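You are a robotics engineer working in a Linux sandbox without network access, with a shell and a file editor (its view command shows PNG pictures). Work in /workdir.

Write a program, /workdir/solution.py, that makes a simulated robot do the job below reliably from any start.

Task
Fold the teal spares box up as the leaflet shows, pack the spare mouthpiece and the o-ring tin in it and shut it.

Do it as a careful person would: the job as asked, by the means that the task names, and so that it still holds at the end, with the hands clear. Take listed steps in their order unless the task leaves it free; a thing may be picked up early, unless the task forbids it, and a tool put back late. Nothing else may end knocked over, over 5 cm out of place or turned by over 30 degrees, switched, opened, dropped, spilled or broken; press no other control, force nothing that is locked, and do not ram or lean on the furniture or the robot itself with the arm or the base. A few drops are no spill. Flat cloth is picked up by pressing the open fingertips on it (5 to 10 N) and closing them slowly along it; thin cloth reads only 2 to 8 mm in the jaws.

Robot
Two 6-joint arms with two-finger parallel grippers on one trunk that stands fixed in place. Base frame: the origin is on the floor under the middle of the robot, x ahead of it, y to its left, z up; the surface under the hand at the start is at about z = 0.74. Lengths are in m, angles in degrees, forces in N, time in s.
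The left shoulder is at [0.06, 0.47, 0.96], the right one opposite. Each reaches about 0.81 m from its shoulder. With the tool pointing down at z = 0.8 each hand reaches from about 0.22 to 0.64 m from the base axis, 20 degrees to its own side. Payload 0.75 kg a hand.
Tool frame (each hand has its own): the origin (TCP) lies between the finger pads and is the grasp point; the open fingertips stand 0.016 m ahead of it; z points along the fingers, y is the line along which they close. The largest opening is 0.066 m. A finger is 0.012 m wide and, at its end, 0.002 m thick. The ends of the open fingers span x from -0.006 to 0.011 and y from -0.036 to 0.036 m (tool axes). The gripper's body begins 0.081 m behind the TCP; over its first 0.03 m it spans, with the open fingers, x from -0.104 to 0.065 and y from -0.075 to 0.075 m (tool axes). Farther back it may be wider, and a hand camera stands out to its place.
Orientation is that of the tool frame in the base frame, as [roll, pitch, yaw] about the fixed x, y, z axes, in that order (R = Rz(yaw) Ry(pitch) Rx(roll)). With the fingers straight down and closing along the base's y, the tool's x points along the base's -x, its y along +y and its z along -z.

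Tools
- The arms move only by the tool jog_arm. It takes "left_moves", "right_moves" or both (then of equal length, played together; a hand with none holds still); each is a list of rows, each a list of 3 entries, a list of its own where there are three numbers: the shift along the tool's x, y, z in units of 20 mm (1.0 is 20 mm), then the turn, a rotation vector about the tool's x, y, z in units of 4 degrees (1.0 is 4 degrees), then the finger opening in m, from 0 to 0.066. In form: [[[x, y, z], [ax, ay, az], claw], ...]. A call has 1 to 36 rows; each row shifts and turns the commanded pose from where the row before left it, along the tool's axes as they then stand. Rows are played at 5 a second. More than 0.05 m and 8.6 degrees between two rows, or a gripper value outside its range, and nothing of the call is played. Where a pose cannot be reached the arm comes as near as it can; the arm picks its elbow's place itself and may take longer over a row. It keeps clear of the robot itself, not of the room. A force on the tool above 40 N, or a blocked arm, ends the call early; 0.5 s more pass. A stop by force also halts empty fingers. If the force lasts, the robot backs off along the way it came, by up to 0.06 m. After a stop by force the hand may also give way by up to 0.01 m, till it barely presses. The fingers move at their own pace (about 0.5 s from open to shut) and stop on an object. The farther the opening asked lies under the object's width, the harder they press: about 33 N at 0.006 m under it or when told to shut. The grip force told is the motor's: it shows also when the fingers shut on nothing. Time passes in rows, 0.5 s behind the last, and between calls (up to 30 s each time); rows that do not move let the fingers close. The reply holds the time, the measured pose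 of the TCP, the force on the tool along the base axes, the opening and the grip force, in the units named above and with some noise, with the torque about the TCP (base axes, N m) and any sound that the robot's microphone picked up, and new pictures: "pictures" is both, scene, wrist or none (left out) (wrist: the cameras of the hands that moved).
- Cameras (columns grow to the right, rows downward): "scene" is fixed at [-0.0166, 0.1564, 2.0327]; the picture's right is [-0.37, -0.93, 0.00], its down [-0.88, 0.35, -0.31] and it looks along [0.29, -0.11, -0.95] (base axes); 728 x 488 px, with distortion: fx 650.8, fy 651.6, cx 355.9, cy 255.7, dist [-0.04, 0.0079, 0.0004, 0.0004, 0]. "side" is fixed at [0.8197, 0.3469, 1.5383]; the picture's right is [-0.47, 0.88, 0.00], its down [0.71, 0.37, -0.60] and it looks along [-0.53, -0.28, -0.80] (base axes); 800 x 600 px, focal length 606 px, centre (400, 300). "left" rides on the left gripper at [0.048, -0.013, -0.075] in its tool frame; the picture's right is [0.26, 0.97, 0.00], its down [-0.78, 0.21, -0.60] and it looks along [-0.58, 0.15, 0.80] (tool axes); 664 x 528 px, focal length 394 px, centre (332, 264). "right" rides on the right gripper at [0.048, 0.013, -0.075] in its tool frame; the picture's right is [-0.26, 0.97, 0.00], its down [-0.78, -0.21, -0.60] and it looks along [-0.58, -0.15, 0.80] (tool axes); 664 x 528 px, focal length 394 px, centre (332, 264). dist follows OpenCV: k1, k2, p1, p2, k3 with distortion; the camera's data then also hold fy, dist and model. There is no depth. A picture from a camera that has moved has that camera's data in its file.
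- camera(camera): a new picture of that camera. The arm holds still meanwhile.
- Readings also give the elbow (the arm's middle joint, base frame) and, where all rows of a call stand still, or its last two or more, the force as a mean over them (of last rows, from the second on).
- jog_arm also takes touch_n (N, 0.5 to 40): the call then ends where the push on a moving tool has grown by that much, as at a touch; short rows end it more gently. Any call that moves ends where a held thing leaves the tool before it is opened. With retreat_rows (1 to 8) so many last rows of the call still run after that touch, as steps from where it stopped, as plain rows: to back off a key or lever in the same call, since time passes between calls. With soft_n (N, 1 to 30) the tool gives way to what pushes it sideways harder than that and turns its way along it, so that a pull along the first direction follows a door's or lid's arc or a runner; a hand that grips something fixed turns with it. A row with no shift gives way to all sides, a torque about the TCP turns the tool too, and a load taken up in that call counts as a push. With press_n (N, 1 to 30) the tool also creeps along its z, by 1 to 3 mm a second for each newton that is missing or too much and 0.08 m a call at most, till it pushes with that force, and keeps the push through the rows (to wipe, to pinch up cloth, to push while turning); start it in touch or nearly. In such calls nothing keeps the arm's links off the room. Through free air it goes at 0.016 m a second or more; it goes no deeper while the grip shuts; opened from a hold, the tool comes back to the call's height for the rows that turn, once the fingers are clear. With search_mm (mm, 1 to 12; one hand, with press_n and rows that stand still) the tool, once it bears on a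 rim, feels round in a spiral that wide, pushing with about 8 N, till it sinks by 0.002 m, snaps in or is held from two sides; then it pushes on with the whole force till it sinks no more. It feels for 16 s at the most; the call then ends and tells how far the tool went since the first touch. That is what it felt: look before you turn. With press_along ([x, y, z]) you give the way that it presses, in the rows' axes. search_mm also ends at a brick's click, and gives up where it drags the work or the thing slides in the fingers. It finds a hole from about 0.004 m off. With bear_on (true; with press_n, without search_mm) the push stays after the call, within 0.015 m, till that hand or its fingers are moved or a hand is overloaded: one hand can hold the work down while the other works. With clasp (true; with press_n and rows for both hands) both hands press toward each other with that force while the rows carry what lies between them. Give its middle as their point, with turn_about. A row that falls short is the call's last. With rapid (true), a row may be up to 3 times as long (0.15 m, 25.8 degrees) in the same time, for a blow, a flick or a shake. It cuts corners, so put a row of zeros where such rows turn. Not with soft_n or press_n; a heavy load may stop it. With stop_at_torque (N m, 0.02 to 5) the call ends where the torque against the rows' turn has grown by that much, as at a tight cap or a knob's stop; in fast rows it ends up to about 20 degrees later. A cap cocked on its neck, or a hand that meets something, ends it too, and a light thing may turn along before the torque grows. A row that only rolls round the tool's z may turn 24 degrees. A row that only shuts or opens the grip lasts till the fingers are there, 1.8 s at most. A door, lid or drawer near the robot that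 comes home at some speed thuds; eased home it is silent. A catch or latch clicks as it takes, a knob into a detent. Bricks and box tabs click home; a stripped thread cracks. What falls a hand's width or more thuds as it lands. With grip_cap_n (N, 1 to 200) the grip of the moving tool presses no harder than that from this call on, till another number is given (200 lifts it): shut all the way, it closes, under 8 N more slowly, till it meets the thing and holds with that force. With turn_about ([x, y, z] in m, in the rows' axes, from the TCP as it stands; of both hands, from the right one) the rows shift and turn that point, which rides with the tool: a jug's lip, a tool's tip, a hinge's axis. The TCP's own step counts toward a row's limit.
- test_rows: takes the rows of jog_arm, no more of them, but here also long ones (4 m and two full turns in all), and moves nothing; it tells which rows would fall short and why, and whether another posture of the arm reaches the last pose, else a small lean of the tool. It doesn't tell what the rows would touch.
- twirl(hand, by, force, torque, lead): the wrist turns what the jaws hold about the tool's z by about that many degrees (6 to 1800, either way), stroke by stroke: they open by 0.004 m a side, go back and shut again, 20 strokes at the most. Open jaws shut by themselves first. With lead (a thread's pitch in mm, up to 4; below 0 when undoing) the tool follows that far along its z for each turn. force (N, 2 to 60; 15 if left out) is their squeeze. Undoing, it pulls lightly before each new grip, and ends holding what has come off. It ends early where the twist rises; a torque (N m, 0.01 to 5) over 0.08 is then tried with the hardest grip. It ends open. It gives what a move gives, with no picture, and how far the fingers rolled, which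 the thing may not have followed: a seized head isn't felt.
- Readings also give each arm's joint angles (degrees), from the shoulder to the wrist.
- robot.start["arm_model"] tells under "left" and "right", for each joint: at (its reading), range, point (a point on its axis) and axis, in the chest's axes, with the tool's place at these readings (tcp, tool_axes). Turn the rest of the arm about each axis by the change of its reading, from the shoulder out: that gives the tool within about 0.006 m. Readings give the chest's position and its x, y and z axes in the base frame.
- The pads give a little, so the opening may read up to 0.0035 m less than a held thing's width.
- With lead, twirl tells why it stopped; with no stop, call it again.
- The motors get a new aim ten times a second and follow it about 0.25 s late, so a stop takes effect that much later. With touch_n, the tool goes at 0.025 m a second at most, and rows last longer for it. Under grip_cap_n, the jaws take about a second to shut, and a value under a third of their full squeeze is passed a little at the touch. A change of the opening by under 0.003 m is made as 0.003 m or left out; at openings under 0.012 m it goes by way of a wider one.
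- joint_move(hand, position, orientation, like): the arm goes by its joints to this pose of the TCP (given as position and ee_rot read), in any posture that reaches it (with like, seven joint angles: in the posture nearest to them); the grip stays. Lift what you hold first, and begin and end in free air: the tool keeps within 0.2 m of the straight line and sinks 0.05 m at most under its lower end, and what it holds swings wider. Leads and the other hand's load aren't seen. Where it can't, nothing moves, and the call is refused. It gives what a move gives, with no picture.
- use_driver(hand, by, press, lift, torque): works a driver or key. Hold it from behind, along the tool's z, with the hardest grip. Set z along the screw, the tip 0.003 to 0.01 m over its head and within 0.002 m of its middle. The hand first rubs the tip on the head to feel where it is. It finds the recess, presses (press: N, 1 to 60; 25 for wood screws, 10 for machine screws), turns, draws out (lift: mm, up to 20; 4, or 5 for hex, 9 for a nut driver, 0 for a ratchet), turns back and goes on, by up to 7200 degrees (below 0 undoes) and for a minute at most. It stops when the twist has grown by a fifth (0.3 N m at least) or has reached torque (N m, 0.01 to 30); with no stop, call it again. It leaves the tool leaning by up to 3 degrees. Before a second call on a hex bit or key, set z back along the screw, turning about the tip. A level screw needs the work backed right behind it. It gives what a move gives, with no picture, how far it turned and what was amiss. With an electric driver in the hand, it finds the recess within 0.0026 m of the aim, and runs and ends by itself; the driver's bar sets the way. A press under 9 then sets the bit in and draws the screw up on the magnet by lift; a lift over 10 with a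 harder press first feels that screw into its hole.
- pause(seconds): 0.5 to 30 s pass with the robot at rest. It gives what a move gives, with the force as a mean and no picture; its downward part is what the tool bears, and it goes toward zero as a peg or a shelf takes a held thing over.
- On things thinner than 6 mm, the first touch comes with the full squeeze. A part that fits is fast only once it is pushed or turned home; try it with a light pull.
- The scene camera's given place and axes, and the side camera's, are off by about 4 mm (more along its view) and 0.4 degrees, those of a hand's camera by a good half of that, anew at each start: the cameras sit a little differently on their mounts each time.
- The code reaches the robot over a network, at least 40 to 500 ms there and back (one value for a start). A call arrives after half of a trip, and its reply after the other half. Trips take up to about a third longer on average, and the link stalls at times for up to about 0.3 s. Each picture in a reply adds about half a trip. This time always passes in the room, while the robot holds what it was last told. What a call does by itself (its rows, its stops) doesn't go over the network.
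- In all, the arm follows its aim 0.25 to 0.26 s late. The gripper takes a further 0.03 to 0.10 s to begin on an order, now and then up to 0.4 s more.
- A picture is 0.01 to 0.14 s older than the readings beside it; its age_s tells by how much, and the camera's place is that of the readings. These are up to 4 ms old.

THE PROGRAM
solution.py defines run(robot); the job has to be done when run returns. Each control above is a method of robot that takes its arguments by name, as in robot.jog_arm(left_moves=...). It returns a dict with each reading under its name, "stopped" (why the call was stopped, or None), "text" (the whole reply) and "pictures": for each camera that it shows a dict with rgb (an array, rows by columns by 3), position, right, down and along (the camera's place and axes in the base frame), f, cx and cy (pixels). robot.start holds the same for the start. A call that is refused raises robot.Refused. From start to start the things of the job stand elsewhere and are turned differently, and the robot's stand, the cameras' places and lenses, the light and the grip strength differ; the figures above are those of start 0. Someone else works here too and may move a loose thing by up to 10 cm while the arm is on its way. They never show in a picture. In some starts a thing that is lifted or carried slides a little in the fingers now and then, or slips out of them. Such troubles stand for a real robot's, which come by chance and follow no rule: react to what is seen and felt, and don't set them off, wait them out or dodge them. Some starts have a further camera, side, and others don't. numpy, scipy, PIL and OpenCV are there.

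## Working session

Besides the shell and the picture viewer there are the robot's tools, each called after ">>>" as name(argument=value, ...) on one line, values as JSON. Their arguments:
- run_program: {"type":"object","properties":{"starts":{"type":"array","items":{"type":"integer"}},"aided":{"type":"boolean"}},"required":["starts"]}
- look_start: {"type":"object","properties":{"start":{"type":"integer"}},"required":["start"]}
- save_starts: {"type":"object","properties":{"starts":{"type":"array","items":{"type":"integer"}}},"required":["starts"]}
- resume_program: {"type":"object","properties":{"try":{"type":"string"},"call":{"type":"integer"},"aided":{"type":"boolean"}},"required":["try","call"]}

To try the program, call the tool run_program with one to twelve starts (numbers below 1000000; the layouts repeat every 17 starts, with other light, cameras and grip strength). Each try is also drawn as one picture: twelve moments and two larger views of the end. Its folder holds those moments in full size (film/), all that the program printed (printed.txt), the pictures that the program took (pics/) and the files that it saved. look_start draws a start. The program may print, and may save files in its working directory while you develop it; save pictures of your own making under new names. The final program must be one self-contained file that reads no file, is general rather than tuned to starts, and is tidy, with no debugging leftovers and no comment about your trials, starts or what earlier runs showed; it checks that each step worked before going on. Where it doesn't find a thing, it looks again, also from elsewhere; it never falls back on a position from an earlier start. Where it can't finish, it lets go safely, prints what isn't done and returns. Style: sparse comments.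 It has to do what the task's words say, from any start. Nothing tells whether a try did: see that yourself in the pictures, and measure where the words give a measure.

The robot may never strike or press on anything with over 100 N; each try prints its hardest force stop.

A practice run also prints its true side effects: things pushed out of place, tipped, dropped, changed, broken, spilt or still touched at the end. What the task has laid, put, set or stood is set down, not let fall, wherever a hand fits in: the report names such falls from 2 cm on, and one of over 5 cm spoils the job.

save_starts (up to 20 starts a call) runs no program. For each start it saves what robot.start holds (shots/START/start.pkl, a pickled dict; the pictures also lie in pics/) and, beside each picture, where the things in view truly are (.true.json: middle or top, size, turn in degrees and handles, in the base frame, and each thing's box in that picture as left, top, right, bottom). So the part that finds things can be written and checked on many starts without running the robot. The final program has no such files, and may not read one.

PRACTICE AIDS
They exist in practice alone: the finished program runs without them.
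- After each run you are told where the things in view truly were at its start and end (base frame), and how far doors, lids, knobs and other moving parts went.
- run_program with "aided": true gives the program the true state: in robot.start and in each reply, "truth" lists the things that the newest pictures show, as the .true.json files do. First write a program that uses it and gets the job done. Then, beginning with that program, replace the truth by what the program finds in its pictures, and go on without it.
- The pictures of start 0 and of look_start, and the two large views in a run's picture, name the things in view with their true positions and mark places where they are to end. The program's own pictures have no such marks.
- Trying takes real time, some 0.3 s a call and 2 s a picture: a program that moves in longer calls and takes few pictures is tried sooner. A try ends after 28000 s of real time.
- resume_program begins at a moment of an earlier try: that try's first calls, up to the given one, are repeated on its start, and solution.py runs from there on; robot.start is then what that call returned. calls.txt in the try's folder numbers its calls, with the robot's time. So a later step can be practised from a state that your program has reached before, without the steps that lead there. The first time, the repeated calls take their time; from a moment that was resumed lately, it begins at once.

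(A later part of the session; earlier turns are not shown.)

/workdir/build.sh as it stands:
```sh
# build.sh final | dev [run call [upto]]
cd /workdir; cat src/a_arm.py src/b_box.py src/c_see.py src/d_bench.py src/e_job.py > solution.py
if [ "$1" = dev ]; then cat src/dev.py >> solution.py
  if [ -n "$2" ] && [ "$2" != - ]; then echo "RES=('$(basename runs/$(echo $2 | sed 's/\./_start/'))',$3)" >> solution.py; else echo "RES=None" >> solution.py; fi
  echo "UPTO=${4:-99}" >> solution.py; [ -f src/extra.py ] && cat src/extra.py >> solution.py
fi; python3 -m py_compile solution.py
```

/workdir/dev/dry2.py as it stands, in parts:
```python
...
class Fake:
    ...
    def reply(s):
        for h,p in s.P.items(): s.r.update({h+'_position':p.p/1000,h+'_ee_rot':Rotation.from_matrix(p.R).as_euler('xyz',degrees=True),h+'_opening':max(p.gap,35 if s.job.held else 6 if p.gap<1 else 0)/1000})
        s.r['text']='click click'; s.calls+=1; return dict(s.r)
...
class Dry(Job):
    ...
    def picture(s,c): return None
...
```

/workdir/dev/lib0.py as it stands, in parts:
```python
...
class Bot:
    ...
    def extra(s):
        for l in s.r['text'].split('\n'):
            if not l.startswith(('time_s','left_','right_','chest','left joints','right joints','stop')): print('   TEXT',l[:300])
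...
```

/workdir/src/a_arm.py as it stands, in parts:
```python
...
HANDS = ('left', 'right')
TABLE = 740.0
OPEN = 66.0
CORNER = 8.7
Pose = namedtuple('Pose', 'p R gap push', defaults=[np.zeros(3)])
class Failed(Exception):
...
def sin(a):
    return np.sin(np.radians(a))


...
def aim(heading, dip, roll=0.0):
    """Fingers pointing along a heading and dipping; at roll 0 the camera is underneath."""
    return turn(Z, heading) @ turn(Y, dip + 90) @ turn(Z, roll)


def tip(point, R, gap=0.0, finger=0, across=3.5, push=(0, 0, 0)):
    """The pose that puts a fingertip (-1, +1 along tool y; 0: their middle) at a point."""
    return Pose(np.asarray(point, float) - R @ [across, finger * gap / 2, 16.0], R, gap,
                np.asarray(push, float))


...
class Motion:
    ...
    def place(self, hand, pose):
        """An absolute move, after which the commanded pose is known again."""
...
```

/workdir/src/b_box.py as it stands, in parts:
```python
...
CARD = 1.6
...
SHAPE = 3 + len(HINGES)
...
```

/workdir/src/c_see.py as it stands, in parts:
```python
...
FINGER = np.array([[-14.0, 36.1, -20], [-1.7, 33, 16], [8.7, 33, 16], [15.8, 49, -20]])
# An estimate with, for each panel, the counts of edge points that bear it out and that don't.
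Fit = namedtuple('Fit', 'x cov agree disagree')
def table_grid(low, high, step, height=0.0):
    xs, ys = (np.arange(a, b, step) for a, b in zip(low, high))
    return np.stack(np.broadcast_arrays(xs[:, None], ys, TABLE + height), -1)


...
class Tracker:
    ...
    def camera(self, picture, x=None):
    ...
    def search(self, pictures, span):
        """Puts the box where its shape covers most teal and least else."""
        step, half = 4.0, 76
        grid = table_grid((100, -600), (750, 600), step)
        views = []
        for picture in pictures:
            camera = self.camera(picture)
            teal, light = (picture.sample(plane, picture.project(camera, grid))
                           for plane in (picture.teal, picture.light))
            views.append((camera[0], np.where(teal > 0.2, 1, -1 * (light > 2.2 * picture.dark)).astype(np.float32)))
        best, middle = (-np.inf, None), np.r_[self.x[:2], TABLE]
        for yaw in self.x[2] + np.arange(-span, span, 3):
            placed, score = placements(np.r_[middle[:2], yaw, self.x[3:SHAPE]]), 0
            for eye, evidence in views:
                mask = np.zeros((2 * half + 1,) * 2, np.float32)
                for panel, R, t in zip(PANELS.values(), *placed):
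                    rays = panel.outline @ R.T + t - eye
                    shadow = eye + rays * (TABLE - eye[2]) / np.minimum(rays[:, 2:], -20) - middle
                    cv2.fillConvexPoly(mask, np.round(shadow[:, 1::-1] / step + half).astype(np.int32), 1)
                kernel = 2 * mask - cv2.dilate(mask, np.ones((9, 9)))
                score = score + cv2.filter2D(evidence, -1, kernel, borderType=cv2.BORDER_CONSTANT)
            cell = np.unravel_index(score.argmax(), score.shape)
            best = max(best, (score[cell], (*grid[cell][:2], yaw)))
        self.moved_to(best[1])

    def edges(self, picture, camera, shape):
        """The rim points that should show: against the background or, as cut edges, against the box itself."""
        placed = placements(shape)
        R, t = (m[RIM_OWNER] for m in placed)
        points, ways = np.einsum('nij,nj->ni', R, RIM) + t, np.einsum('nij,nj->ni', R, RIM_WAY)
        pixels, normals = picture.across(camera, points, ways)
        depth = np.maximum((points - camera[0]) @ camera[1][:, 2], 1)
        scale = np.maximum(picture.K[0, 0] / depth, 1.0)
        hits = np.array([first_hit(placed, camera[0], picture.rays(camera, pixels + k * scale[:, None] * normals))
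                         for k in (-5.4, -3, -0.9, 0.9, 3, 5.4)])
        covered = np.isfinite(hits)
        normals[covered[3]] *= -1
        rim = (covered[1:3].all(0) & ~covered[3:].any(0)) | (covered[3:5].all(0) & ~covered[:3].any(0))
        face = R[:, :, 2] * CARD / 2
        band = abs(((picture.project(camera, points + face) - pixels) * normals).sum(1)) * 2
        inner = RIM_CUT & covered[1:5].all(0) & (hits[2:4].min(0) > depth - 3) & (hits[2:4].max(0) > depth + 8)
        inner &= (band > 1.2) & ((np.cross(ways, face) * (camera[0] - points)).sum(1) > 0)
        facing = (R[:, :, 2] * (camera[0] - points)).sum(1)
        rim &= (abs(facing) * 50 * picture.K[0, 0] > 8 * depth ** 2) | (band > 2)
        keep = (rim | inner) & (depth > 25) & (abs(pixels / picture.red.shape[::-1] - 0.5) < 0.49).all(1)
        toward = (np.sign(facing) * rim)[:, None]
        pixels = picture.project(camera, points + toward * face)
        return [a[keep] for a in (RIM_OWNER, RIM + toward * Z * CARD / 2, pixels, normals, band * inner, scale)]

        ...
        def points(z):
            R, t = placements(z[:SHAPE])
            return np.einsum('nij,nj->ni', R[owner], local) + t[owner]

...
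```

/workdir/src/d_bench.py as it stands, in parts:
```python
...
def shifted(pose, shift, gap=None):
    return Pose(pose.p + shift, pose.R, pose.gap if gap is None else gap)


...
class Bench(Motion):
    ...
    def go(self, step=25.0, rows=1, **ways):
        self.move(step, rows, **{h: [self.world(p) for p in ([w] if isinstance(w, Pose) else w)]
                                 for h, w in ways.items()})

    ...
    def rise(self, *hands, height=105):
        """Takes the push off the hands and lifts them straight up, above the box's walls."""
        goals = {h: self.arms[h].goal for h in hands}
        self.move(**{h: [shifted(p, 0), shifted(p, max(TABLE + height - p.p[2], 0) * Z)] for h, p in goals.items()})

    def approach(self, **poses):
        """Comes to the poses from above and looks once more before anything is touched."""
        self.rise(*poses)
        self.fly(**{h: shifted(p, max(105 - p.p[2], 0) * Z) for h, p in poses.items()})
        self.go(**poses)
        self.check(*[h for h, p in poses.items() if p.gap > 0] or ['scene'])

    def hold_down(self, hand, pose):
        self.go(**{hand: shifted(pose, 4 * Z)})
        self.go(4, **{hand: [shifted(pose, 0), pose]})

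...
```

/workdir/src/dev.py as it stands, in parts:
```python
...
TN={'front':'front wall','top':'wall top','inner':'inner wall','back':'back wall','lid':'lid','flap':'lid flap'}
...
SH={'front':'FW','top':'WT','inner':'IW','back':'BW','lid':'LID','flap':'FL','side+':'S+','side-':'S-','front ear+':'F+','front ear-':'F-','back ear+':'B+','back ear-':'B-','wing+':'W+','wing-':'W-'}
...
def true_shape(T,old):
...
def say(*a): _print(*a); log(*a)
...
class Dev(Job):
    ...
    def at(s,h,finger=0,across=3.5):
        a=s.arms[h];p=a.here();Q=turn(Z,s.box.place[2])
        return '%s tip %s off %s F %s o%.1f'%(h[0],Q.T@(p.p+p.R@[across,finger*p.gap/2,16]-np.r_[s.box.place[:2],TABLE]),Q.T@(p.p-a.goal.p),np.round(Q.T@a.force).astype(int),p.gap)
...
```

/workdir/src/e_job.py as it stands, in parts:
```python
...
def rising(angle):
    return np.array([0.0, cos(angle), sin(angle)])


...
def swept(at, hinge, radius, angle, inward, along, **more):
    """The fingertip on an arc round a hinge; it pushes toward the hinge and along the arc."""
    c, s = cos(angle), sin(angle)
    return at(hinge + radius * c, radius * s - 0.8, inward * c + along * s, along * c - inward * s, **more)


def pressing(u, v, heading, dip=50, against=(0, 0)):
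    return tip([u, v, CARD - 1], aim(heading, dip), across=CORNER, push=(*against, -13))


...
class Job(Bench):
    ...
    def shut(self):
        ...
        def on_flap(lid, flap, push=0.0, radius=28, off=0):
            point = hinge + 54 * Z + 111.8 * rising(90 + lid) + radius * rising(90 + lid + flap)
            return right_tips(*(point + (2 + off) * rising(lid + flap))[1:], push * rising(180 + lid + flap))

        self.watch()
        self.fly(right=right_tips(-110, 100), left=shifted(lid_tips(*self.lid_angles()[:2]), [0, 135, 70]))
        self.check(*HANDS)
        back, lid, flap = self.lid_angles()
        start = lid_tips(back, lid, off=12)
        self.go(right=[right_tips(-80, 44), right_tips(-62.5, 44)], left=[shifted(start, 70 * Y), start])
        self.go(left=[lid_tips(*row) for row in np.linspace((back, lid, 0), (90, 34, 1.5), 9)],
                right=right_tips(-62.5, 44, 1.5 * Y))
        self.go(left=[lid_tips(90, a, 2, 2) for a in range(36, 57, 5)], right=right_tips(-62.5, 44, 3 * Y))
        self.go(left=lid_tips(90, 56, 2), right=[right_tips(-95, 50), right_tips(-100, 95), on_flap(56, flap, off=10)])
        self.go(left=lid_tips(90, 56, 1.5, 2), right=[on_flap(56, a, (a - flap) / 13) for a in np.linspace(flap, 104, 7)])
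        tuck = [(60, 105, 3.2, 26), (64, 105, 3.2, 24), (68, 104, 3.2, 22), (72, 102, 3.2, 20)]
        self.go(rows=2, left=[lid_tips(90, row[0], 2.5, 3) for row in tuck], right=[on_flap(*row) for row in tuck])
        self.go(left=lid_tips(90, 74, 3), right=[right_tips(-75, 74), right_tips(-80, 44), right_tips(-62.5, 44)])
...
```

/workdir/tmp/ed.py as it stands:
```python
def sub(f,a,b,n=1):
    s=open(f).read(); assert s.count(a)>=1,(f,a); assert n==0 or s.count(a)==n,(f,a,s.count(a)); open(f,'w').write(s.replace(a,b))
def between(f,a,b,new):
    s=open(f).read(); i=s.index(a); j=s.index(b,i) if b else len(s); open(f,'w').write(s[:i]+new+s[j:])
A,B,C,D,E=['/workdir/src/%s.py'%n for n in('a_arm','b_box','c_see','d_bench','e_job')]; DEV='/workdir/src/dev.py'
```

```bash
cd /workdir; rm -f src/extra.py; sed -n 450,457p runs/042_start3/calls.txt | cut -c1-600; cat > tmp/lt.py <<'E'
import numpy as np
for n in('a_arm','b_box','c_see','d_bench','e_job'): exec(open('/workdir/src/%s.py'%n).read())
hinge = np.array([0, 59.7, CARD / 2])
def lid_tips(back, lid, on_lid=0.0, on_back=0.0, off=0):
    upper = hinge + 54 * rising(back) + 30 * rising(back + lid) + (1.2 + off) * rising(back + lid - 90)
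    span = upper - hinge - [0, 1.2, 41]
    dip, gap = max(np.degrees(np.arctan2(-span[1], span[2])), 22), np.linalg.norm(span)
    if back < 90:
        dip, gap = 22, np.clip(upper[2] - 38, 0, 44)
    return tip(upper, aim(-90, dip, -90), gap, -1, push=on_lid * rising(back + lid + 90) - on_back * Y),upper
np.set_printoptions(precision=1,suppress=True)
for b,l,o in((22,25,12),(29,30,12),(22,25,0),(35,30,12),(45,28,0)):
    P,u=lid_tips(b,l,off=o); print(b,l,u,P.gap,P.p, 'body low', (P.p+P.R@[0,75,-81])[1:], 'finger low',(P.p+P.R@[0,P.gap/2+22,-45])[1:])
E
python3 tmp/lt.py; ls runs/042_start3/pics | tail -30
```

```text
450 851.7 s jog_arm
451 857.3 s jog_arm
452 862.9 s jog_arm
453 863.0 s camera
454 863.2 s camera
455 865.8 s jog_arm
456 866.5 s jog_arm
457 867.9 s jog_arm
22 25 [  0.  139.9  34. ] 0.0 [  3.5 154.7  40. ] body low [257.9   0.8] finger low [204.7  36.4]
29 30 [  0.  133.7  45.9] 7.896235925552851 [  3.5 150.   48.2] body low [253.2   9. ] finger low [201.5  41. ]
22 25 [  0.  131.1  42.2] 4.150969060959369 [  3.5 146.7  46.2] body low [249.9   7. ] finger low [197.5  40.8]
35 30 [  0.  128.6  53.4] 15.383800119078757 [  3.5 146.3  52.2] body low [249.5  13.1] finger low [199.1  41.6]
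45 28 [  0.  107.8  67.3] 29.322062817297336 [  3.5 128.1  59.7] body low [231.3  20.5] finger low [183.6  42.6]
507_left.json
507_left.png
508_right.json
508_right.png
519_left.json
519_left.png
520_right.json
520_right.png
521_scene.json
521_scene.png
525_left.json
525_left.png
526_right.json
526_right.png
537_left.json
537_left.png
538_right.json
538_right.png
539_scene.json
539_scene.png
543_left.json
543_left.png
544_right.json
544_right.png
555_left.json
555_left.png
556_right.json
556_right.png
557_scene.json
557_scene.png
```

```bash
cd /workdir; cut -c1-200 runs/042_start1/log.txt | head -50; cat tmp/replay.py
```

```text
#7 begin lrs [297 14 23.4] e(2.7 1.9 0.0) WT15(-15) n3 222/79
#8 spot mouthpiece scene [317.  307.6 -86. ] e[   2.     4.6 -182. ] 
#9 spot tin scene [ 348. -227.    0.] e[3. 0. 0.] 
#13 survey l [297 14 23.4] e(2.2 -0.2 -0.0) WT-0 n1 107/5
#15 survey l [297 14 23.4] e(2.7 -0.7 -0.1) n1 74/4
#17 survey l [297 14 23.4] e(2.6 -0.7 -0.1) n1 105/6
#21 survey r [298 14 23.4] e(2.8 -0.6 -0.1) n1 124/1
#23 survey r [298 14 23.4] e(3.1 -0.3 -0.3) n1 63/3
#25 survey r [298 14 23.4] e(3.2 -0.3 -0.0) n1 125/0
MARK STEP 0 27
#28 spot mouthpiece scene [320.5 312.8 -46. ] e[   5.5    9.8 -142. ] 
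#29 spot tin scene None  MISSED [0.345, -0.227, 0.748]
#32 spot tin right [ 346. -228.    0.] e[ 1. -1.  0.] 
#34 spot tin right [ 345. -227.    0.] e[0. 0. 0.] 
#45 spot tin right [ 328. -278.    0.] e[0. 1. 0.] 
#47 > rs [298 14 23.4] e(3.2 -0.2 -0.0) n11 180/62
MARK set the tin aside 47
MARK STEP 1 47
#51 FAIL stage s [297 14 23.4] e(3.2 -0.2 -0.1) n6 151/81
#51 FAILED slide the blank into reach the box was not recognised
#63 > lrs [298 14 23.4] e(3.3 -0.1 -0.1) B-0~3 W-0~3 n9 468/73
#67 FAIL stage s [297 14 23.4] e(3.3 -0.1 -0.1) B-0~3 W-0~3 n6 149/81
#67 FAILED slide the blank into reach the box was not recognised
#79 > lrs [298 14 23.4] e(3.4 -0.1 -0.1) B-0~3 W-0~3 n9 466/75
#83 FAIL stage s [297 14 23.4] e(3.4 -0.1 -0.1) B-0~3 W-0~3 n6 151/81
#83 FAILED slide the blank into reach the box was not recognised
#95 > lrs [298 14 23.4] e(3.4 -0.0 -0.1) B-0~3 W-0~3 n9 467/73
#99 FAIL stage s [297 14 23.4] e(3.5 -0.0 -0.1) B-0~3 W-0~3 n6 151/80
#99 FAILED slide the blank into reach the box was not recognised
#111 > lrs [298 14 23.4] e(3.4 -0.0 -0.1) B-0~3 W-0~3 n9 470/74
#115 FAIL stage s [297 14 23.4] e(3.5 -0.1 -0.1) B-0~4 W-0~4 n6 150/81
#115 FAILED slide the blank into reach the box was not recognised
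#127 > lrs [298 14 23.4] e(3.5 0.0 -0.1) B-0~4 W-0~4 n9 470/74
retries: ['slide the blank into reach x5'] calls 134 pics 38 real 353s cpu 44s 02:28:59
# replay.py run call [draw]: refits a look offline; draws the edges for the true shape (or each outcome)
import sys,os,pickle,glob,json,numpy as np
os.chdir('/workdir/tmp')
for n in('a_arm','b_box','c_see','d_bench','e_job','dev'): exec(compile(open('/workdir/src/%s.py'%n).read(),n,'exec'))
class R_:
    def __init__(s,st): s.start=st
_job=Job(R_(pickle.load(open('/workdir/shots/0/start.pkl','rb'))))
def load_pic(run,n):
    f=PICS[run][n]; d=json.load(open(f[:-4]+'.json')); d['rgb']=cv2.imread(f)[:,:,::-1]; p=Picture(f[:-4].split('_')[-1],d); p.bgr=cv2.imread(f); return p
PICS={}
def looks(run):
    run=glob.glob('/workdir/runs/%s'%(run.replace('.','_start') if '.' in run else run+'_*'))[0]
    cams=[int(l.split()[0].strip('#:')) for l in open(run+'/calls.txt') if 'camera' in l and l.split()[0].strip('#:').isdigit()]
    fs=[f for f in sorted(glob.glob(run+'/pics/*.png')) if not os.path.basename(f).startswith('000')]
    PICS[run]=dict(zip(cams[-len(fs):],fs))
    return run,{l.get('last',l['first']+len(l['hands'])):l for l in pickle.load(open(run+'/looks.pkl','rb'))}
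def setup(run,l):
    thaw(_job,copy.deepcopy(l['state'])); return _job.box,[load_pic(run,l['first']+i) for i in range(len(l['hands'])+('last' not in l))]
def draw(box,p,zoom=1):
    im=p.bgr.copy(); cam=box.camera(p); o,lo,px,nm,inner,sc=box.edges(p,cam,box.x[:SHAPE]); miss,found,vis=p.box_edges(px,nm,inner,np.maximum(3,1.2*sc)); miss=miss/np.maximum(1,sc/2)
    if p.name=='scene':
        c=p.project(cam,np.r_[box.x[:2]+[0,40],760]); M=np.array([[2.4,0,332-2.4*c[0]],[0,2.4,264-2.4*c[1]]]); im=cv2.warpAffine(im,M,(664,528),flags=cv2.INTER_CUBIC); px=(px-.5)@M[:,:2].T+M[:,2]+.5
    for q,i,f,v,m in zip(px,inner>0,found,vis,miss): cv2.circle(im,(int(q[0]),int(q[1])),1,((0,255,255) if i else (0,255,0)) if f and abs(m)<1.5 else ((255,0,255) if i else (0,0,255)) if v else (255,0,0),-1)
    return im
if __name__=='__main__':
    run,L=looks(sys.argv[1]); rows=[]
    for k in sys.argv[2:]:
        l=L[int(k)]; box,pics=setup(run,l); box.counts=[]; box.update(pics,l['outcomes']); print(k,box.counts,box.x[:SHAPE]-l['true'])
        box.x[3:SHAPE]=l['true'][3:]; rows+=[draw(box,p) for p in pics]
    rows+=[rows[0]*0]*(len(rows)%2); cv2.imwrite('/workdir/tmp/a.png',np.vstack([np.hstack(rows[i:i+2]) for i in range(0,len(rows),2)]))
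```

```bash
cd /workdir; python3 tmp/replay.py 042.1 51 63
```

```text
51 ['151/81', '151/81', '151/81'] [ 3.2 -0.2 -0.1  0.2  0.   0.2 -0.   0.1  0.  -0.1  0.2  0.3 -0.1  0.2 -0.2  0.   0. ]
63 ['457/69', '468/73', '464/74', '458/68', '467/82', '457/70', '457/69', '457/71', '457/75'] [ 3.3 -0.1 -0.1 -0.1  0.   0.2  0.2 -0.3 -0.   0.   0.1  0.2 -0.1  0.   0.1  0.   0. ]
```

View /workdir/tmp/a.png

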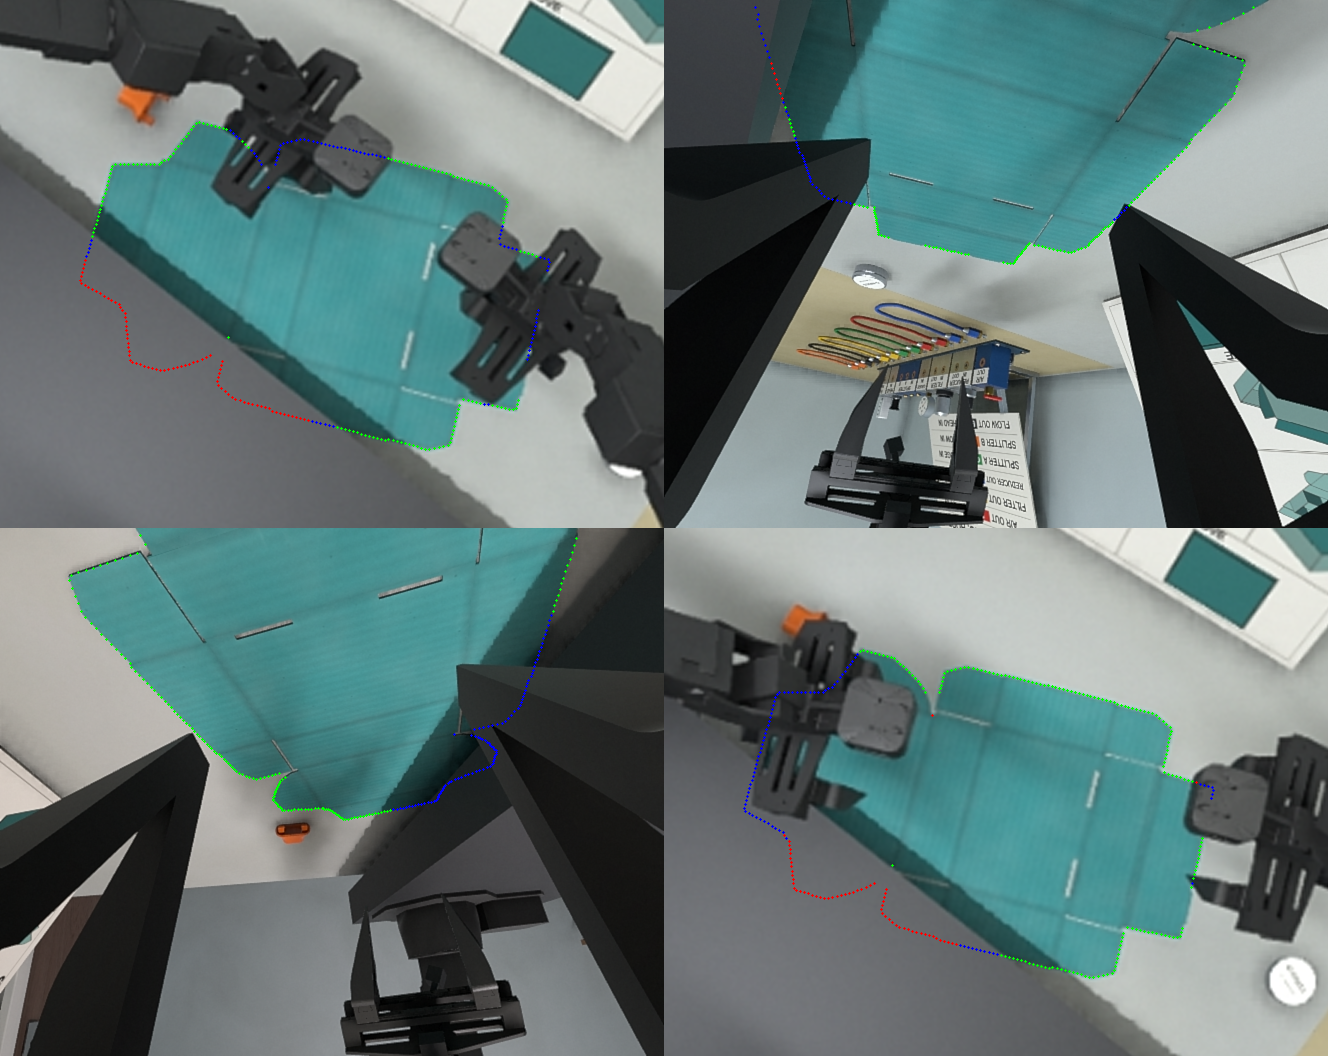

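```bash
cd /workdir; cat > tmp/e1.py <<'E'
exec(open('/workdir/tmp/ed.py').read())
sub(A,"TABLE = 740.0\n","TABLE = 740.0\nSTAND = 208.0  # Up to this x, the robot's stand overhangs the table.\n")
sub(C,"""        keep = (rim | inner) & (depth > 25) & (abs(pixels / picture.red.shape[::-1] - 0.5) < 0.49).all(1)
""","""        keep = (rim | inner) & (depth > 25) & (points[:, 0] > STAND)
        keep &= (abs(pixels / picture.red.shape[::-1] - 0.5) < 0.49).all(1)
""")
sub(C,"table_grid((100, -600), (750, 600), step)","table_grid((STAND, -600), (750, 600), step)")
sub(E,"""        def lid_tips(back, lid, on_lid=0.0, on_back=0.0, off=0):
            upper = hinge + 54 * rising(back) + 30 * rising(back + lid) + (1.2 + off) * rising(back + lid - 90)
""","""        def lid_tips(back, lid, on_lid=0.0, on_back=0.0):
            # The fingers stay high enough for the gripper's body to clear the table.
            radius = max(30, (54 - 54 * sin(back)) / sin(min(back + lid, 90)))
            upper = hinge + 54 * rising(back) + radius * rising(back + lid) + 1.2 * rising(back + lid - 90)
""")
sub(E,"""        start = lid_tips(back, lid, off=12)
""","""        start = shifted(lid_tips(back, lid), 25 * Y)
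""")
sub(E,"left=[shifted(start, 70 * Y), start])","left=[shifted(start, 60 * Y), start])")
E
python3 tmp/e1.py; python3 tmp/replay.py 042.1 51 63;  python3 tmp/replay.py 042.2 $(grep -m1 FAIL runs/042_start2/log.txt | cut -d' ' -f1 | tr -d '#'); cut -c1-200 runs/042_start7/log.txt | sed -n '/STEP 3/,$p' | head -90
```

```text
51 ['125/0'] [ 2.8 -0.1 -0.1  0.3  0.   0.3  0.1  0.2 -0.1  0.   0.3  0.3 -0.2  0.2 -0.2  0.   0. ]
63 ['412/2'] [ 3.4 -0.1 -0.1  0.   0.   0.   0.2 -0.3 -0.1  0.1  0.2  0.2 -0.   0.1  0.2  0.   0. ]
51 ['87/24', '87/24', '87/24'] [ 4.3  4.1  0.  -0.2  0.   0.   0.4  0.1  0.  -0.2  0.3  0.7  0.   0.9  0.   0.7  0. ]
MARK STEP 3 278
#279 spot mouthpiece scene [390.3 367.5  86. ] e[0.3 5.5 1. ] 
#280 spot tin scene None  MISSED [0.324, -0.282, 0.748]
#284 lift_edge r [352 -12 4.5] e(0.6 3.3 0.1) n3 36/9
#294 > rs [352 -13 4.6] e(0.1 3.6 -0.0) WT-1~6 IW-1~5 n2 246/4
#298 lift_edge r [352 -13 4.6] e(0.2 3.4 0.0) WT-1~5 IW-1(+2)~5 n3 37/10
#308 > rs [352 -14 4.7] e(0.1 3.7 -0.1) WT-0(-2)~5 IW-0(+2)~5 n2 244/4
#312 lift_edge r [352 -14 4.7] e(0.1 3.5 -0.0) WT-0(-2)~5 IW-0(+3)~5 n3 37/9
#322 > rs [352 -15 4.7] e(0.1 3.7 0.0) WT-0(-3)~5 IW0(+4)~5 n2 243/5
#326 lift_edge r [352 -15 4.7] e(-0.1 3.5 0.0) WT-0(-4)~5 IW0(+5)~4 n3 37/9
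#336 > rs [353 -17 4.8] e(0.1 3.8 0.0) WT-0(-5)~5 IW-0(+5)~4 n2 244/4
#340 lift_edge r [353 -17 4.8] e(0.1 3.6 0.1) WT-0(-5)~4 IW-0(+6)~4 n3 37/9
#350 > rs [353 -19 4.8] e(0.2 3.8 0.1) WT1(-7)~4 IW1(+7)~4 n2 243/4
#354 lift_edge r [353 -18 4.8] e(0.3 3.5 0.1) WT1(-8)~4 IW1(+9)~4 B+88(+2)~3 W+0~3 F-88~3 B-88(+1)~3 n1 39/4
#364 > rs [353 -20 5.0] e(0.1 4.1 -0.0) FW0(-2) WT4(+5)~6 IW14(-3)~5 FL1~3 B+88(+2)~3 W+0~3 S-88~3 F-88~3 B-88(+1)~3 n2 234/4
MARK lift the front wall 364
#368 roll s [353 -20 5.0] e(0.2 3.9 -0.0) WT4(+4)~5 IW14(-3)~5 FL1~3 B+88(+2)~3 W+0~3 S-88~3 F-88~3 B-88(+1)~3 n1 215/1
   #383 TEXT heard: click, click
#391 > lrs [351 -18 4.9] e(-0.2 3.3 -0.2) FW90(-2) WT86(+10)~7 IW93~8 S+91 F+90(-2) S-90 F-90(-1)~3 n4 579/51
MARK latch the front wall 391
MARK STEP 4 391
#392 spot mouthpiece scene [390.1 368.2  86. ] e[0.1 6.2 1. ] 
#393 spot tin scene None  MISSED [0.324, -0.282, 0.748]
#397 slide r [351 -18 4.9] e(-3.0 3.0 -0.7) S+89 n3 69/15
#406 get_under_lid l [347 -41 -0.6] e(-0.1 2.8 -0.1) n1 54/5
#412 get_under_lid ls [347 -43 -0.8] e(-1.1 3.6 -0.3) n2 378/10
#415 > ls [347 -43 -0.8] e(-1.2 3.4 -0.4) B+88(+4) n3 315/4
#421 get_under_lid l [348 -43 -0.9] e(-1.9 3.0 -0.3) B+88(+3) n1 53/5
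#427 get_under_lid ls [349 -43 -1.2] e(-1.4 3.6 -0.3) BW10 LID8 FL2 B+88(+4) n2 373/13
#441 > ls [347 26 0.4] e(-1.7 2.3 -0.4) BW44 LID21 B-90 n3 296/24
MARK raise the back wall 441
#446 fold l [347 26 0.0] e(-0.5 2.6 -0.8) n1 114/12
#455 > ls [347 24 -0.7] e(-0.7 2.7 -0.2) BW42 FL-1(+2) W+89 n7 224/6
MARK fold a wing 455
#460 fold l [348 24 -0.8] e(-1.2 2.9 -0.1) n1 120/15
#469 > ls [348 26 -1.7] e(-2.2 2.2 -0.1) BW45(-1) LID18 FL-5(+1) W-91 n7 315/24
MARK fold a wing 469
#474 pinch_flap l [348 26 -1.8] e(-1.6 1.5 -0.2) n1 158/2
#485 > ls [348 26 -1.6] e(-1.9 2.1 -0.1) BW28 LID21 FL59(+1) n3 195/8
MARK fold the flap 485
#495 fold_lid lrs [350 -11 -0.7] e(-2.0 2.7 -0.0) BW26 n1 604/110
MARK STEP 5 495
#499 put_in lr [350 -11 -0.7] e(-2.0 2.9 -0.1) B+89 n1 454/85
#502 spot mouthpiece left [389.1 366.6  86. ] e[-0.9  4.6  1. ] 
#504 spot mouthpiece left [389.4 366.7  86. ] e[-0.6  4.7  1. ] 
#515 spot mouthpiece left [315.7  -3.4  -2. ] e[  -5.3    2.6 -181. ] 
#517 > ls [350 -11 -0.7] e(-2.4 2.6 -0.1) n1 211/28
MARK pack the mouthpiece 517
MARK STEP 6 518
#522 put_in lr [350 -11 -0.7] e(-1.8 3.0 -0.0) n1 442/81
#525 spot tin right [ 321. -278.    0.] e[-3.  4.  0.] 
#527 spot tin right [ 320. -278.    0.] e[-4.  4.  0.] 
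#538 spot tin right [383.5  -7.3   0. ] e[-1.5  4.7  0. ] 
#540 > rs [350 -11 -0.7] e(-1.9 2.8 0.1) n3 168/68
MARK pack the tin 540
MARK STEP 7 541
#546 shut lr [350 -11 -0.7] e(-2.0 2.6 0.2) n3 173/39
   #547 STOP stopped in row 7 (left hand): the force on the tool passed its limit at 40 N (the readings
#547 FAILED shut the lid stopped in row 7 (left hand): the force on the tool passed its limit at 40 N (the readings are from after the stop); the commanded pose is now the measured one
#559 > lrs [350 -11 -0.7] e(-2.2 3.0 -0.0) n4 571/112
#564 shut lr [350 -11 -0.7] e(-1.1 3.0 -0.0) n1 173/33
   #565 STOP stopped in row 7 (left hand): the force on the tool passed its limit at 40 N (the readings
#565 FAILED shut the lid stopped in row 7 (left hand): the force on the tool passed its limit at 40 N (the readings are from after the stop); the commanded pose is now the measured one
#577 > lrs [350 -11 -0.7] e(-2.2 3.2 -0.0) n4 581/106
#582 shut lr [350 -11 -0.7] e(-1.4 3.1 -0.0) n1 176/32
#598 > lrs [348 -10 -1.1] e(-2.7 2.7 0.0) BW88 LID93(-5) FL87(+10)~8 n4 627/89
MARK shut the lid 598
MARK STEP 8 598
retries: ['set the tin aside x2', 'slide the blank into reach x2', 'slide the blank into reach x2', 'lift the front wall x6', 'raise the back wall x2', 'shut the lid x3'] calls 598 pics 159 real 1791s
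```

View /workdir/tmp/a.png

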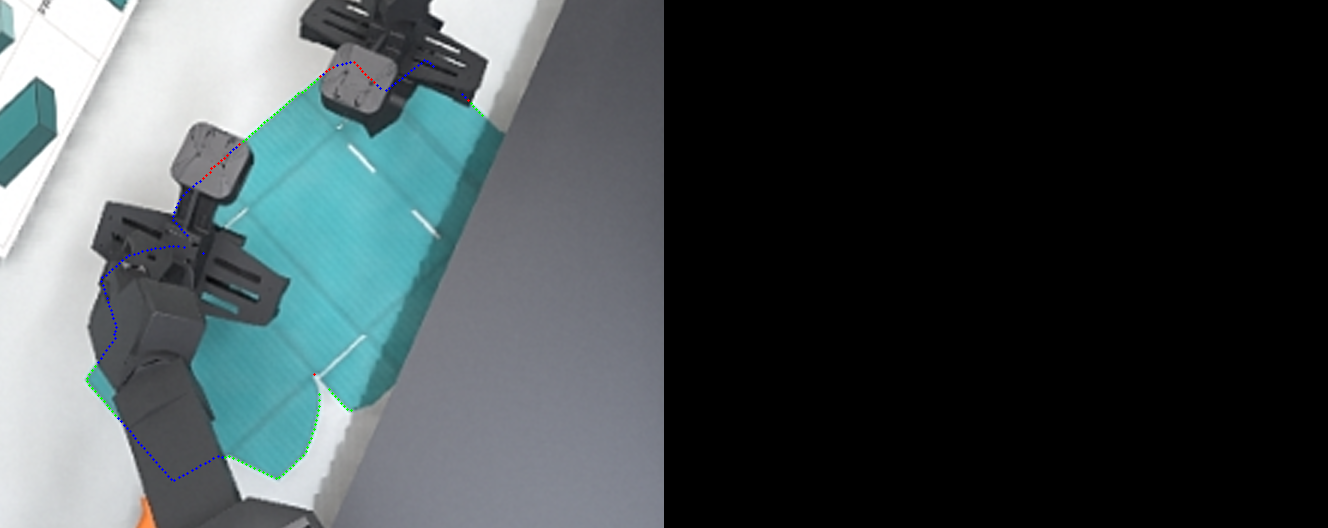

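```bash
cd /workdir; cat runs/046_start7/printed.txt | cut -c1-200 | head -24; cut -c1-160 runs/042_start2/log.txt | head -24
```

```text
(0, 0, 83, 5, 7.5) [-176.3   -0.6] [-1 14] [-171.1   -0.4] [-11   4] [-171.     5.6] [-4 -3] lift 4 dy -4.0
(0, 0, 83, 5, 7.5) [-175.1   -0.9] [-2 11] [-170.9   -0.7] [-12   5] [-170.6    4.7] [-5 -2] lift 7 dy -3.9
(0, 0, 83, 5, 7.5) [-175.6   -0.7] [ 0 11] [-170.9   -0.3] [-11   3] [-170.8    6.1] [-5 -2] lift 8 dy -3.9
(0, 0, 83, 5, 10) [-174.8   -0.7] [ 0 12] [-170.9   -0.2] [-14   0] [-170.6    5.9] [-5 -2] lift 7 dy -4.0
(0, 0, 83, 5, 10) [-176.3   -0.5] [-1 12] [-170.9   -0.3] [-12   0] [-170.8    5.8] [-5 -2] lift 7 dy -4.0
(0, 0, 83, 5, 10) [-175.5   -0.7] [-1  9] [-171.    -0.5] [-13   0] [-170.7    5.7] [-6 -2] lift 7 dy -4.0
(0, 0, 83, 3, 7.5) [-175.3   -0.7] [ 1 12] [-170.9    0.1] [-12   2] [-170.5    6.7] [-6 -2] lift 8 dy -4.1
(0, 0, 83, 3, 7.5) [-176.    -0.6] [-1  8] [-171.    -0.5] [-10   1] [-171.     5.8] [-5 -2] lift 7 dy -4.1
(0, 0, 83, 3, 7.5) [-173.7   -0.9] [ 0 12] [-171.3   -0.4] [-12   0] [-170.9    6.2] [-5 -2] lift 8 dy -4.2
(20, -6, 83, 5, 7.5) [-176.     0.1] [ 2 11] [-170.8    0.3] [-10   4] [-170.7    5.3] [-5 -2] lift 6 dy -4.3
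(20, -6, 83, 5, 7.5) [-177.4    0. ] [ 0 12] [-171.     0.3] [-10   5] [-170.6    6.2] [-4 -2] lift 7 dy -4.3
(20, -6, 83, 5, 7.5) [-176.     0.1] [ 3 14] [-171.1    0.3] [-10   7] [-170.8    4.5] [-4 -3] lift 6 dy -4.3
(-20, 6, 83, 5, 7.5) [-176.5   -1. ] [ 0 16] [-171.3   -0.7] [-11   4] [-171.    6.] [-5 -3] lift 8 dy -4.2
(-20, 6, 83, 5, 7.5) [-177.1   -1.1] [-1 11] [-171.3   -0.7] [-12   3] [-171.5    2.1] [-5 -2] lift 4 dy -3.9
(-20, 6, 83, 5, 7.5) [-177.6   -0.9] [-1 12] [-170.9   -0.6] [-10   1] [-171.     4.5] [-5 -3] lift 7 dy -3.8
(-20, 6, 83, 3, 7.5) [-177.7   -0.7] [ 1 12] [-171.1   -0.2] [-11   0] [-170.9    5.2] [-4 -3] lift 7 dy -3.9
(-20, 6, 83, 3, 7.5) [-174.8   -0.9] [1 8] [-171.    -0.7] [-11   1] [-170.9    5.2] [-4 -3] lift 7 dy -3.8
(-20, 6, 83, 3, 7.5) [-176.4   -0.8] [-2 11] [-171.2   -0.4] [-10  -1] [-170.9    6.4] [-5 -2] lift 8 dy -3.8
Stopped: end. Not done: latch the front wall; fold the back wall, wings and flap; pack the mouthpiece; pack the tin; shut the lid.
retries: ['set the tin aside x2', 'slide the blank into reach x2', 'slide the blank into reach x2'] calls 410 pics 37 real 244s cpu 3s 04:19:42
#7 begin lrs [277 100 -22.7] e(3.1 7.0 -0.1) n1 245/37
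#8 spot mouthpiece scene [323.4 413.6 -90. ] e[   3.4    8.6 -180. ] 
#9 spot tin scene [ 328. -126.    0.] e[3. 5. 0.] 
#13 survey l [277 100 -22.8] e(3.3 6.4 -0.0) n1 76/5
#15 survey l [277 100 -22.8] e(3.0 6.2 0.1) n1 59/0
#17 survey l [277 100 -22.8] e(3.5 5.9 0.0) n1 83/3
#21 survey r [277 100 -22.7] e(4.1 4.3 -0.0) n1 172/1
#23 survey r [277 100 -22.7] e(4.3 3.9 -0.1) n1 64/8
#25 survey r [277 100 -22.7] e(4.1 4.0 -0.1) n1 172/1
MARK STEP 0 27
#28 spot mouthpiece scene None  MISSED [0.32, 0.405, 0.749]
#29 spot tin scene [ 329. -128.    0.] e[4. 3. 0.] 
#32 spot tin right [ 327. -128.    0.] e[2. 3. 0.] 
#34 spot tin right [ 329. -128.    0.] e[4. 3. 0.] 
#45 spot tin right [ 326. -281.    0.] e[ 6. -1.  0.] 
#47 > rs [277 100 -22.7] e(4.1 4.0 -0.1) n15 171/61
MARK set the tin aside 47
MARK STEP 1 47
#51 FAIL stage s [277 100 -22.8] e(4.1 4.1 -0.0) n6 105/64
#51 FAILED slide the blank into reach the box was not recognised
#63 > lrs [277 100 -22.7] e(4.3 3.5 0.0) F--0~3 n5 446/52
#67 FAIL stage s [277 100 -22.8] e(4.3 3.4 0.1) F--0~3 n6 107/70
#67 FAILED slide the blank into reach the box was not recognised
#79 > lrs [277 100 -22.7] e(4.4 3.5 0.1) F--0~3 n5 454/55
```

```bash
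cd /workdir; cat > tmp/e2.py <<'E'
exec(open('/workdir/tmp/ed.py').read())
sub(C,"""        toward = (np.sign(facing) * rim)[:, None]
""","""        sight = (points - camera[0]) / np.linalg.norm(points - camera[0], axis=1)[:, None]
        for arm in self.arms.values():
            housing = arm.read.p + arm.read.R @ HOUSING - camera[0]
            keep &= (np.linalg.norm(np.cross(sight, housing), axis=1) > 40) | (sight @ housing < 0)
        toward = (np.sign(facing) * rim)[:, None]
""")
sub(C,"# An estimate with,","HOUSING = np.array([-80.0, 0.0, -105.0])  # A light-coloured part on top of each hand that may hide an edge.\n# An estimate with,")
E
python3 tmp/e2.py; python3 tmp/replay.py 042.2 51; cat > src/extra.py <<'E'
def tru(s,tag,hs=('front','top','inner'),cams=('left','scene'),hand='right',finger=-1):
    txt=s.reply['text']; s.robot.T={}
    for c in cams: s.picture(c)
    T=s.robot.T; t=true_shape(T,s.box.x[:SHAPE])
    say(tag,' '.join('%s%.1f'%(SH[h],T[TN[h]]['now']) for h in hs if TN[h] in T),'dy %.1f'%(t[1]-s.box.place[1]),s.at(hand,finger),'CLICK'*txt.count('click'))
def exp(self):
    hold = pressing(0, 47, -90, 48); at=partial(level_tip,-1,gap=OPEN); e=171.5
    for k in range(4):
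        self.approach(right=at(182,50), left=shifted(hold, 80 * Z)); tru(self,'pre')
        self.hold_down('left', hold._replace(push=hold.push - 4 * Y)); tru(self,'held')
        self.go(right=[at(e+9,15),at(e+5.5,3)])
        self.go(2,2,right=[at(e+4.5,0),at(e+4.5,-.5,0,-5)]); tru(self,'land')
        self.go(2,2,right=[at(e,-.5,5,-5),at(e,-.5,7.5,-5)]); tru(self,'push')
        for ts in ((0,5,10),(15,),(20,)) if k%2==0 else ((0,5,10,15,20),):
            self.go(6,right=[swept(at,116,55.5,t,4,.6+t/60) for t in ts]); tru(self,ts[-1])
        self.go(right=[at(e+9,25),at(200,60)]); self.rise('left')
    raise Failed('end')
Job.fold_front=exp
Job.let_go=lambda s:None
E
sh build.sh dev 042.7 278
```

```text
51 ['77/2'] [ 4.2  4.1  0.  -0.2  0.  -0.   0.4  0.1  0.  -0.2  0.2  0.7  0.   0.9  0.   0.7  0. ]
```

>>> resume_program(try="042_start7", call=278, aided=true)

```text
start 7: the program ran to its end; ended at 722 s after 100 calls; force stops 0; side effects: none; picture: runs/047_start7/film.png
truly, at the start (base frame, m): teal spares box middle [0.384, 0.059, 0.741], turned -34.0 degrees; spare mouthpiece middle [0.39, 0.362, 0.749], turned -5.0 degrees; teal spares box inside top [0.385, 0.06, 0.742], turned -34.0 degrees; o-ring tin middle [0.389, -0.169, 0.748], turned -80.0 degrees; teal spares box wall top middle [0.32, -0.038, 0.741], turned to -0.0 degrees (shut 90.0, open 0.0); teal spares box front wall middle [0.336, -0.013, 0.741], turned to -0.0 degrees (shut 90.0, open 0.0); teal spares box inner wall middle [0.304, -0.062, 0.741], turned to -0.0 degrees (shut 90.0, open 0.0); teal spares box right front ear middle [0.426, -0.073, 0.741], turned to -0.0 degrees (shut 90.0, open 0.0); teal spares box right side middle [0.474, -0.001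, 0.741], turned to -0.0 degrees (shut 90.0, open 0.0); teal spares box left front ear middle [0.246, 0.046, 0.741], turned to -0.0 degrees (shut 90.0, open 0.0); teal spares box left side middle [0.294, 0.119, 0.741], turned to -0.0 degrees (shut 90.0, open 0.0); teal spares box left lid wing middle [0.398, 0.257, 0.741], turned to 0.0 degrees (shut 90.0, open 0.0); teal spares box left back ear middle [0.342, 0.19, 0.741], turned to 0.0 degrees (shut 90.0, open 0.0); teal spares box back wall middle [0.432, 0.131, 0.741], turned to -0.0 degrees (shut 90.0, open 0.0); teal spares box right back ear middle [0.521, 0.071, 0.741], turned to 0.0 degrees (shut 90.0, open 0.0); teal spares box lid middle [0.478, 0.2, 0.741], turned to -0.0 degrees (shut 90.0, open 0.0)
truly, at the end (base frame, m): teal spares box middle [0.351, -0.016, 0.741], turned 5.0 degrees; spare mouthpiece middle [0.39, 0.362, 0.749], turned -5.0 degrees; teal spares box inside top [0.351, -0.015, 0.742], turned 5.0 degrees; o-ring tin middle [0.324, -0.282, 0.748], turned -79.0 degrees; teal spares box inner wall middle [0.364, -0.16, 0.742], turned to 0.4 degrees (shut 90.0, open 0.0); teal spares box right back ear middle [0.4, 0.047, 0.769], turned to 87.8 degrees (shut 90.0, open 0.0); teal spares box left back ear middle [0.294, 0.038, 0.769], turned to 87.7 degrees (shut 90.0, open 0.0); teal spares box wall top middle [0.361, -0.131, 0.741], turned to 0.3 degrees (shut 90.0, open 0.0); teal spares box back wall middle [0.344, 0.071, 0.741], turned to 0.0 degrees (shut 90.0, open 0.0); teal spares box front wall middle [0.359, -0.102, 0.741], turned to 0.1 degrees (shut 90.0, open 0.0); teal spares box right side middle [0.433, -0.009, 0.768], turned to 87.6 degrees (shut 90.0, open 0.0);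 teal spares box left side middle [0.27, -0.023, 0.768], turned to 88.2 degrees (shut 90.0, open 0.0); teal spares box right front ear middle [0.409, -0.07, 0.769], turned to 87.7 degrees (shut 90.0, open 0.0); teal spares box left front ear middle [0.304, -0.078, 0.769], turned to 87.9 degrees (shut 90.0, open 0.0); teal spares box lid middle [0.337, 0.153, 0.741], turned to -0.0 degrees (shut 90.0, open 0.0); teal spares box right lid wing middle [0.434, 0.165, 0.741], turned to 0.3 degrees (shut 90.0, open 0.0)
truly, parts that move: teal spares box wall top turns from 90 (shut) to 0 (open) degrees: -0 at the start, -0.4 to 7 on the way, 0.3 at the end; teal spares box front wall turns from 90 (shut) to 0 (open) degrees: -0 at the start, -0.1 to 2.7 on the way, 0.1 at the end; teal spares box inner wall turns from 90 (shut) to 0 (open) degrees: -0 at the start, -0.2 to 6.8 on the way, 0.4 at the end; teal spares box right front ear turns from 90 (shut) to 0 (open) degrees: -0 at the start, -0 to 87.8 on the way, 87.7 at the end; teal spares box right side turns from 90 (shut) to 0 (open) degrees: -0 at the start, -0 to 87.8 on the way, 87.6 at the end; teal spares box left front ear turns from 90 (shut) to 0 (open) degrees: -0 at the start, -0 to 88 on the way, 87.9 at the end; teal spares box left side turns from 90 (shut) to 0 (open) degrees: -0 at the start, -0 to 88.4 on the way, 88.2 at the end; teal spares box left lid wing turns from 90 (shut) to 0 (open) degrees: 0 at the start, 0 to 0.3 on the way, 0.2 at the end
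0.8 -1. ] F [0 1 1] o65.5 
land FW0.1 WT-0.4 IW0.4 dy -3.7 r tip [  -1.1 -176.2   -0.7] off [-1.1 -0.5 -0.2] F [ 0  0 14] o65.5 
push FW0.3 WT-0.4 IW-0.2 dy -3.5 r tip [  -2.1 -170.6   -0.5] off [-1.6  0.8 -0.1] F [  0 -12   6] o65.9 
10 FW2.3 WT2.1 IW1.9 dy -3.3 r tip [  -1.3 -170.5    7.4] off [-0.9  0.1 -1.5] F [ 1 -5 -1] o65.9 
15 FW2.3 WT4.2 IW4.0 dy -3.3 r tip [  -1.5 -170.3   10.9] off [-1.2 -0.7 -2.7] F [ 0 -7 -2] o65.9 
20 FW2.4 WT5.9 IW5.7 dy -3.3 r tip [  -1.2 -169.3   14.7] off [-0.8 -1.2 -3.5] F [ 0 -6 -2] o65.9 
pre FW0.0 WT0.2 IW0.4 dy -3.3 r tip [  -2.3 -180.7   50.8] off [-1.9  1.   0.9] F [0 1 1] o65.5 
held FW0.0 WT0.2 IW0.4 dy -3.6 r tip [  -2.9 -180.8   49.2] off [-2.5  1.  -0.7] F [0 0 1] o65.5 
land FW0.0 WT0.2 IW0.4 dy -3.7 r tip [  -2.1 -175.1   -0.7] off [-2.2  0.7 -0.4] F [ 0  1 13] o65.5 
push FW-0.0 WT0.2 IW0.4 dy -3.7 r tip [  -2.8 -170.9   -0.5] off [-2.4  0.6 -0.2] F [ -4 -12   5] o65.9 
20 FW2.7 WT6.2 IW6.0 dy -3.6 r tip [  -2.7 -169.2   15.2] off [-2.3 -1.1 -3.1] F [ 0 -6 -2] o65.9 
pre FW0.1 WT0.3 IW0.4 dy -3.5 r tip [  -1.1 -179.8   50.4] off [-0.7  1.2  0.3] F [1 0 2] o65.5 
held FW0.1 WT0.3 IW0.4 dy -4.1 r tip [  -1.9 -180.1   49.2] off [-1.5  0.9 -0.9] F [0 0 1] o65.5 
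land FW0.1 WT0.3 IW0.4 dy -4.6 r tip [  -1.2 -175.2   -0.7] off [-1.3  0.3 -0.1] F [ 2  3 13] o65.1 
push FW0.1 WT0.3 IW0.4 dy -4.8 r tip [  -1.9 -171.9   -0.5] off [-1.3 -0.5 -0. ] F [ -1 -10   3] o65.9 
10 FW2.5 WT2.7 IW2.4 dy -4.8 r tip [  -2.  -171.6    8.1] off [-1.7 -0.9 -0.9] F [-1 -7 -3] o65.9 
15 FW2.5 WT5.1 IW4.9 dy -4.8 r tip [  -1.8 -170.9   12.4] off [-1.6 -1.3 -1.2] F [ 0 -5 -2] o65.9 
20 FW2.5 WT7.0 IW6.8 dy -4.9 r tip [  -1.8 -170.2   16.3] off [-1.6 -2.1 -2. ] F [-1 -6 -2] o65.9 
pre FW0.1 WT0.3 IW0.4 dy -3.8 r tip [  -2.5 -178.6   50.9] off [-1.8  1.2  1.1] F [0 0 1] o65.5 
held FW0.1 WT0.3 IW0.4 dy -4.3 r tip [  -3.  -178.7   49.8] off [-2.4  1.1 -0. ] F [0 1 1] o65.5 
land FW0.1 WT0.3 IW0.4 dy -4.4 r tip [  -1.7 -176.4   -0.9] off [-1.7 -0.6 -0.5] F [ 0  0 12] o65.5 
push FW0.1 WT0.3 IW0.4 dy -4.5 r tip [  -2.3 -171.6   -1. ] off [-1.8 -0.2 -0.5] F [ 1 -9  3] o65.9 
20 FW2.7 WT6.7 IW6.6 dy -4.4 r tip [  -2.1 -169.6   15.5] off [-1.9 -1.5 -2.7] F [-1 -5 -2] o65.9 
Stopped: end. Not done: latch the front wall; fold the back wall, wings and flap; pack the mouthpiece; pack the tin; shut the lid.
retries: ['set the tin aside x2', 'slide the blank into reach x2', 'slide the blank into reach x2'] calls 378 pics 52 real 164s cpu 4s 04:27:31
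```

```bash
cd /workdir; python3 - <<'E'
exec(open('/workdir/tmp/ed.py').read())
F='/workdir/src/extra.py'
between(F,"def exp(","Job.fold_front","""def exp(self):
    hold = pressing(0, 47, -90, 48); at=partial(level_tip,-1,gap=OPEN); e=171.5
    for k in range(3):
        self.approach(right=at(182,50), left=shifted(hold, 80 * Z))
        self.hold_down('left', hold._replace(push=hold.push - 4 * Y))
        self.go(right=[at(e+9,15),at(e+5.5,3)])
        self.go(2,2,right=[at(e+4.5,0),at(e+4.5,-.5,0,-5)])
        self.go(2,2,right=[at(e,-.5,5,-5),at(e,-.5,7.5,-5)])
        for ts in ((0,5,10,15,20,25),(30,),(35,),(40,),(45,),(50,),(55,)):
            self.go(6,right=[swept(at,116,55.5,t,4,.6+t/60) for t in ts]); tru(self,ts[-1])
            if self.robot.T['inner wall']['now']<3: break
        self.go(right=[at(165,52),at(200,60)]); self.rise('left'); tru(self,'end')
        if self.robot.T['inner wall']['now']>3: break
    raise Failed('end')
""")
E
sh build.sh dev 042.7 278
```

```text
(no output)
```

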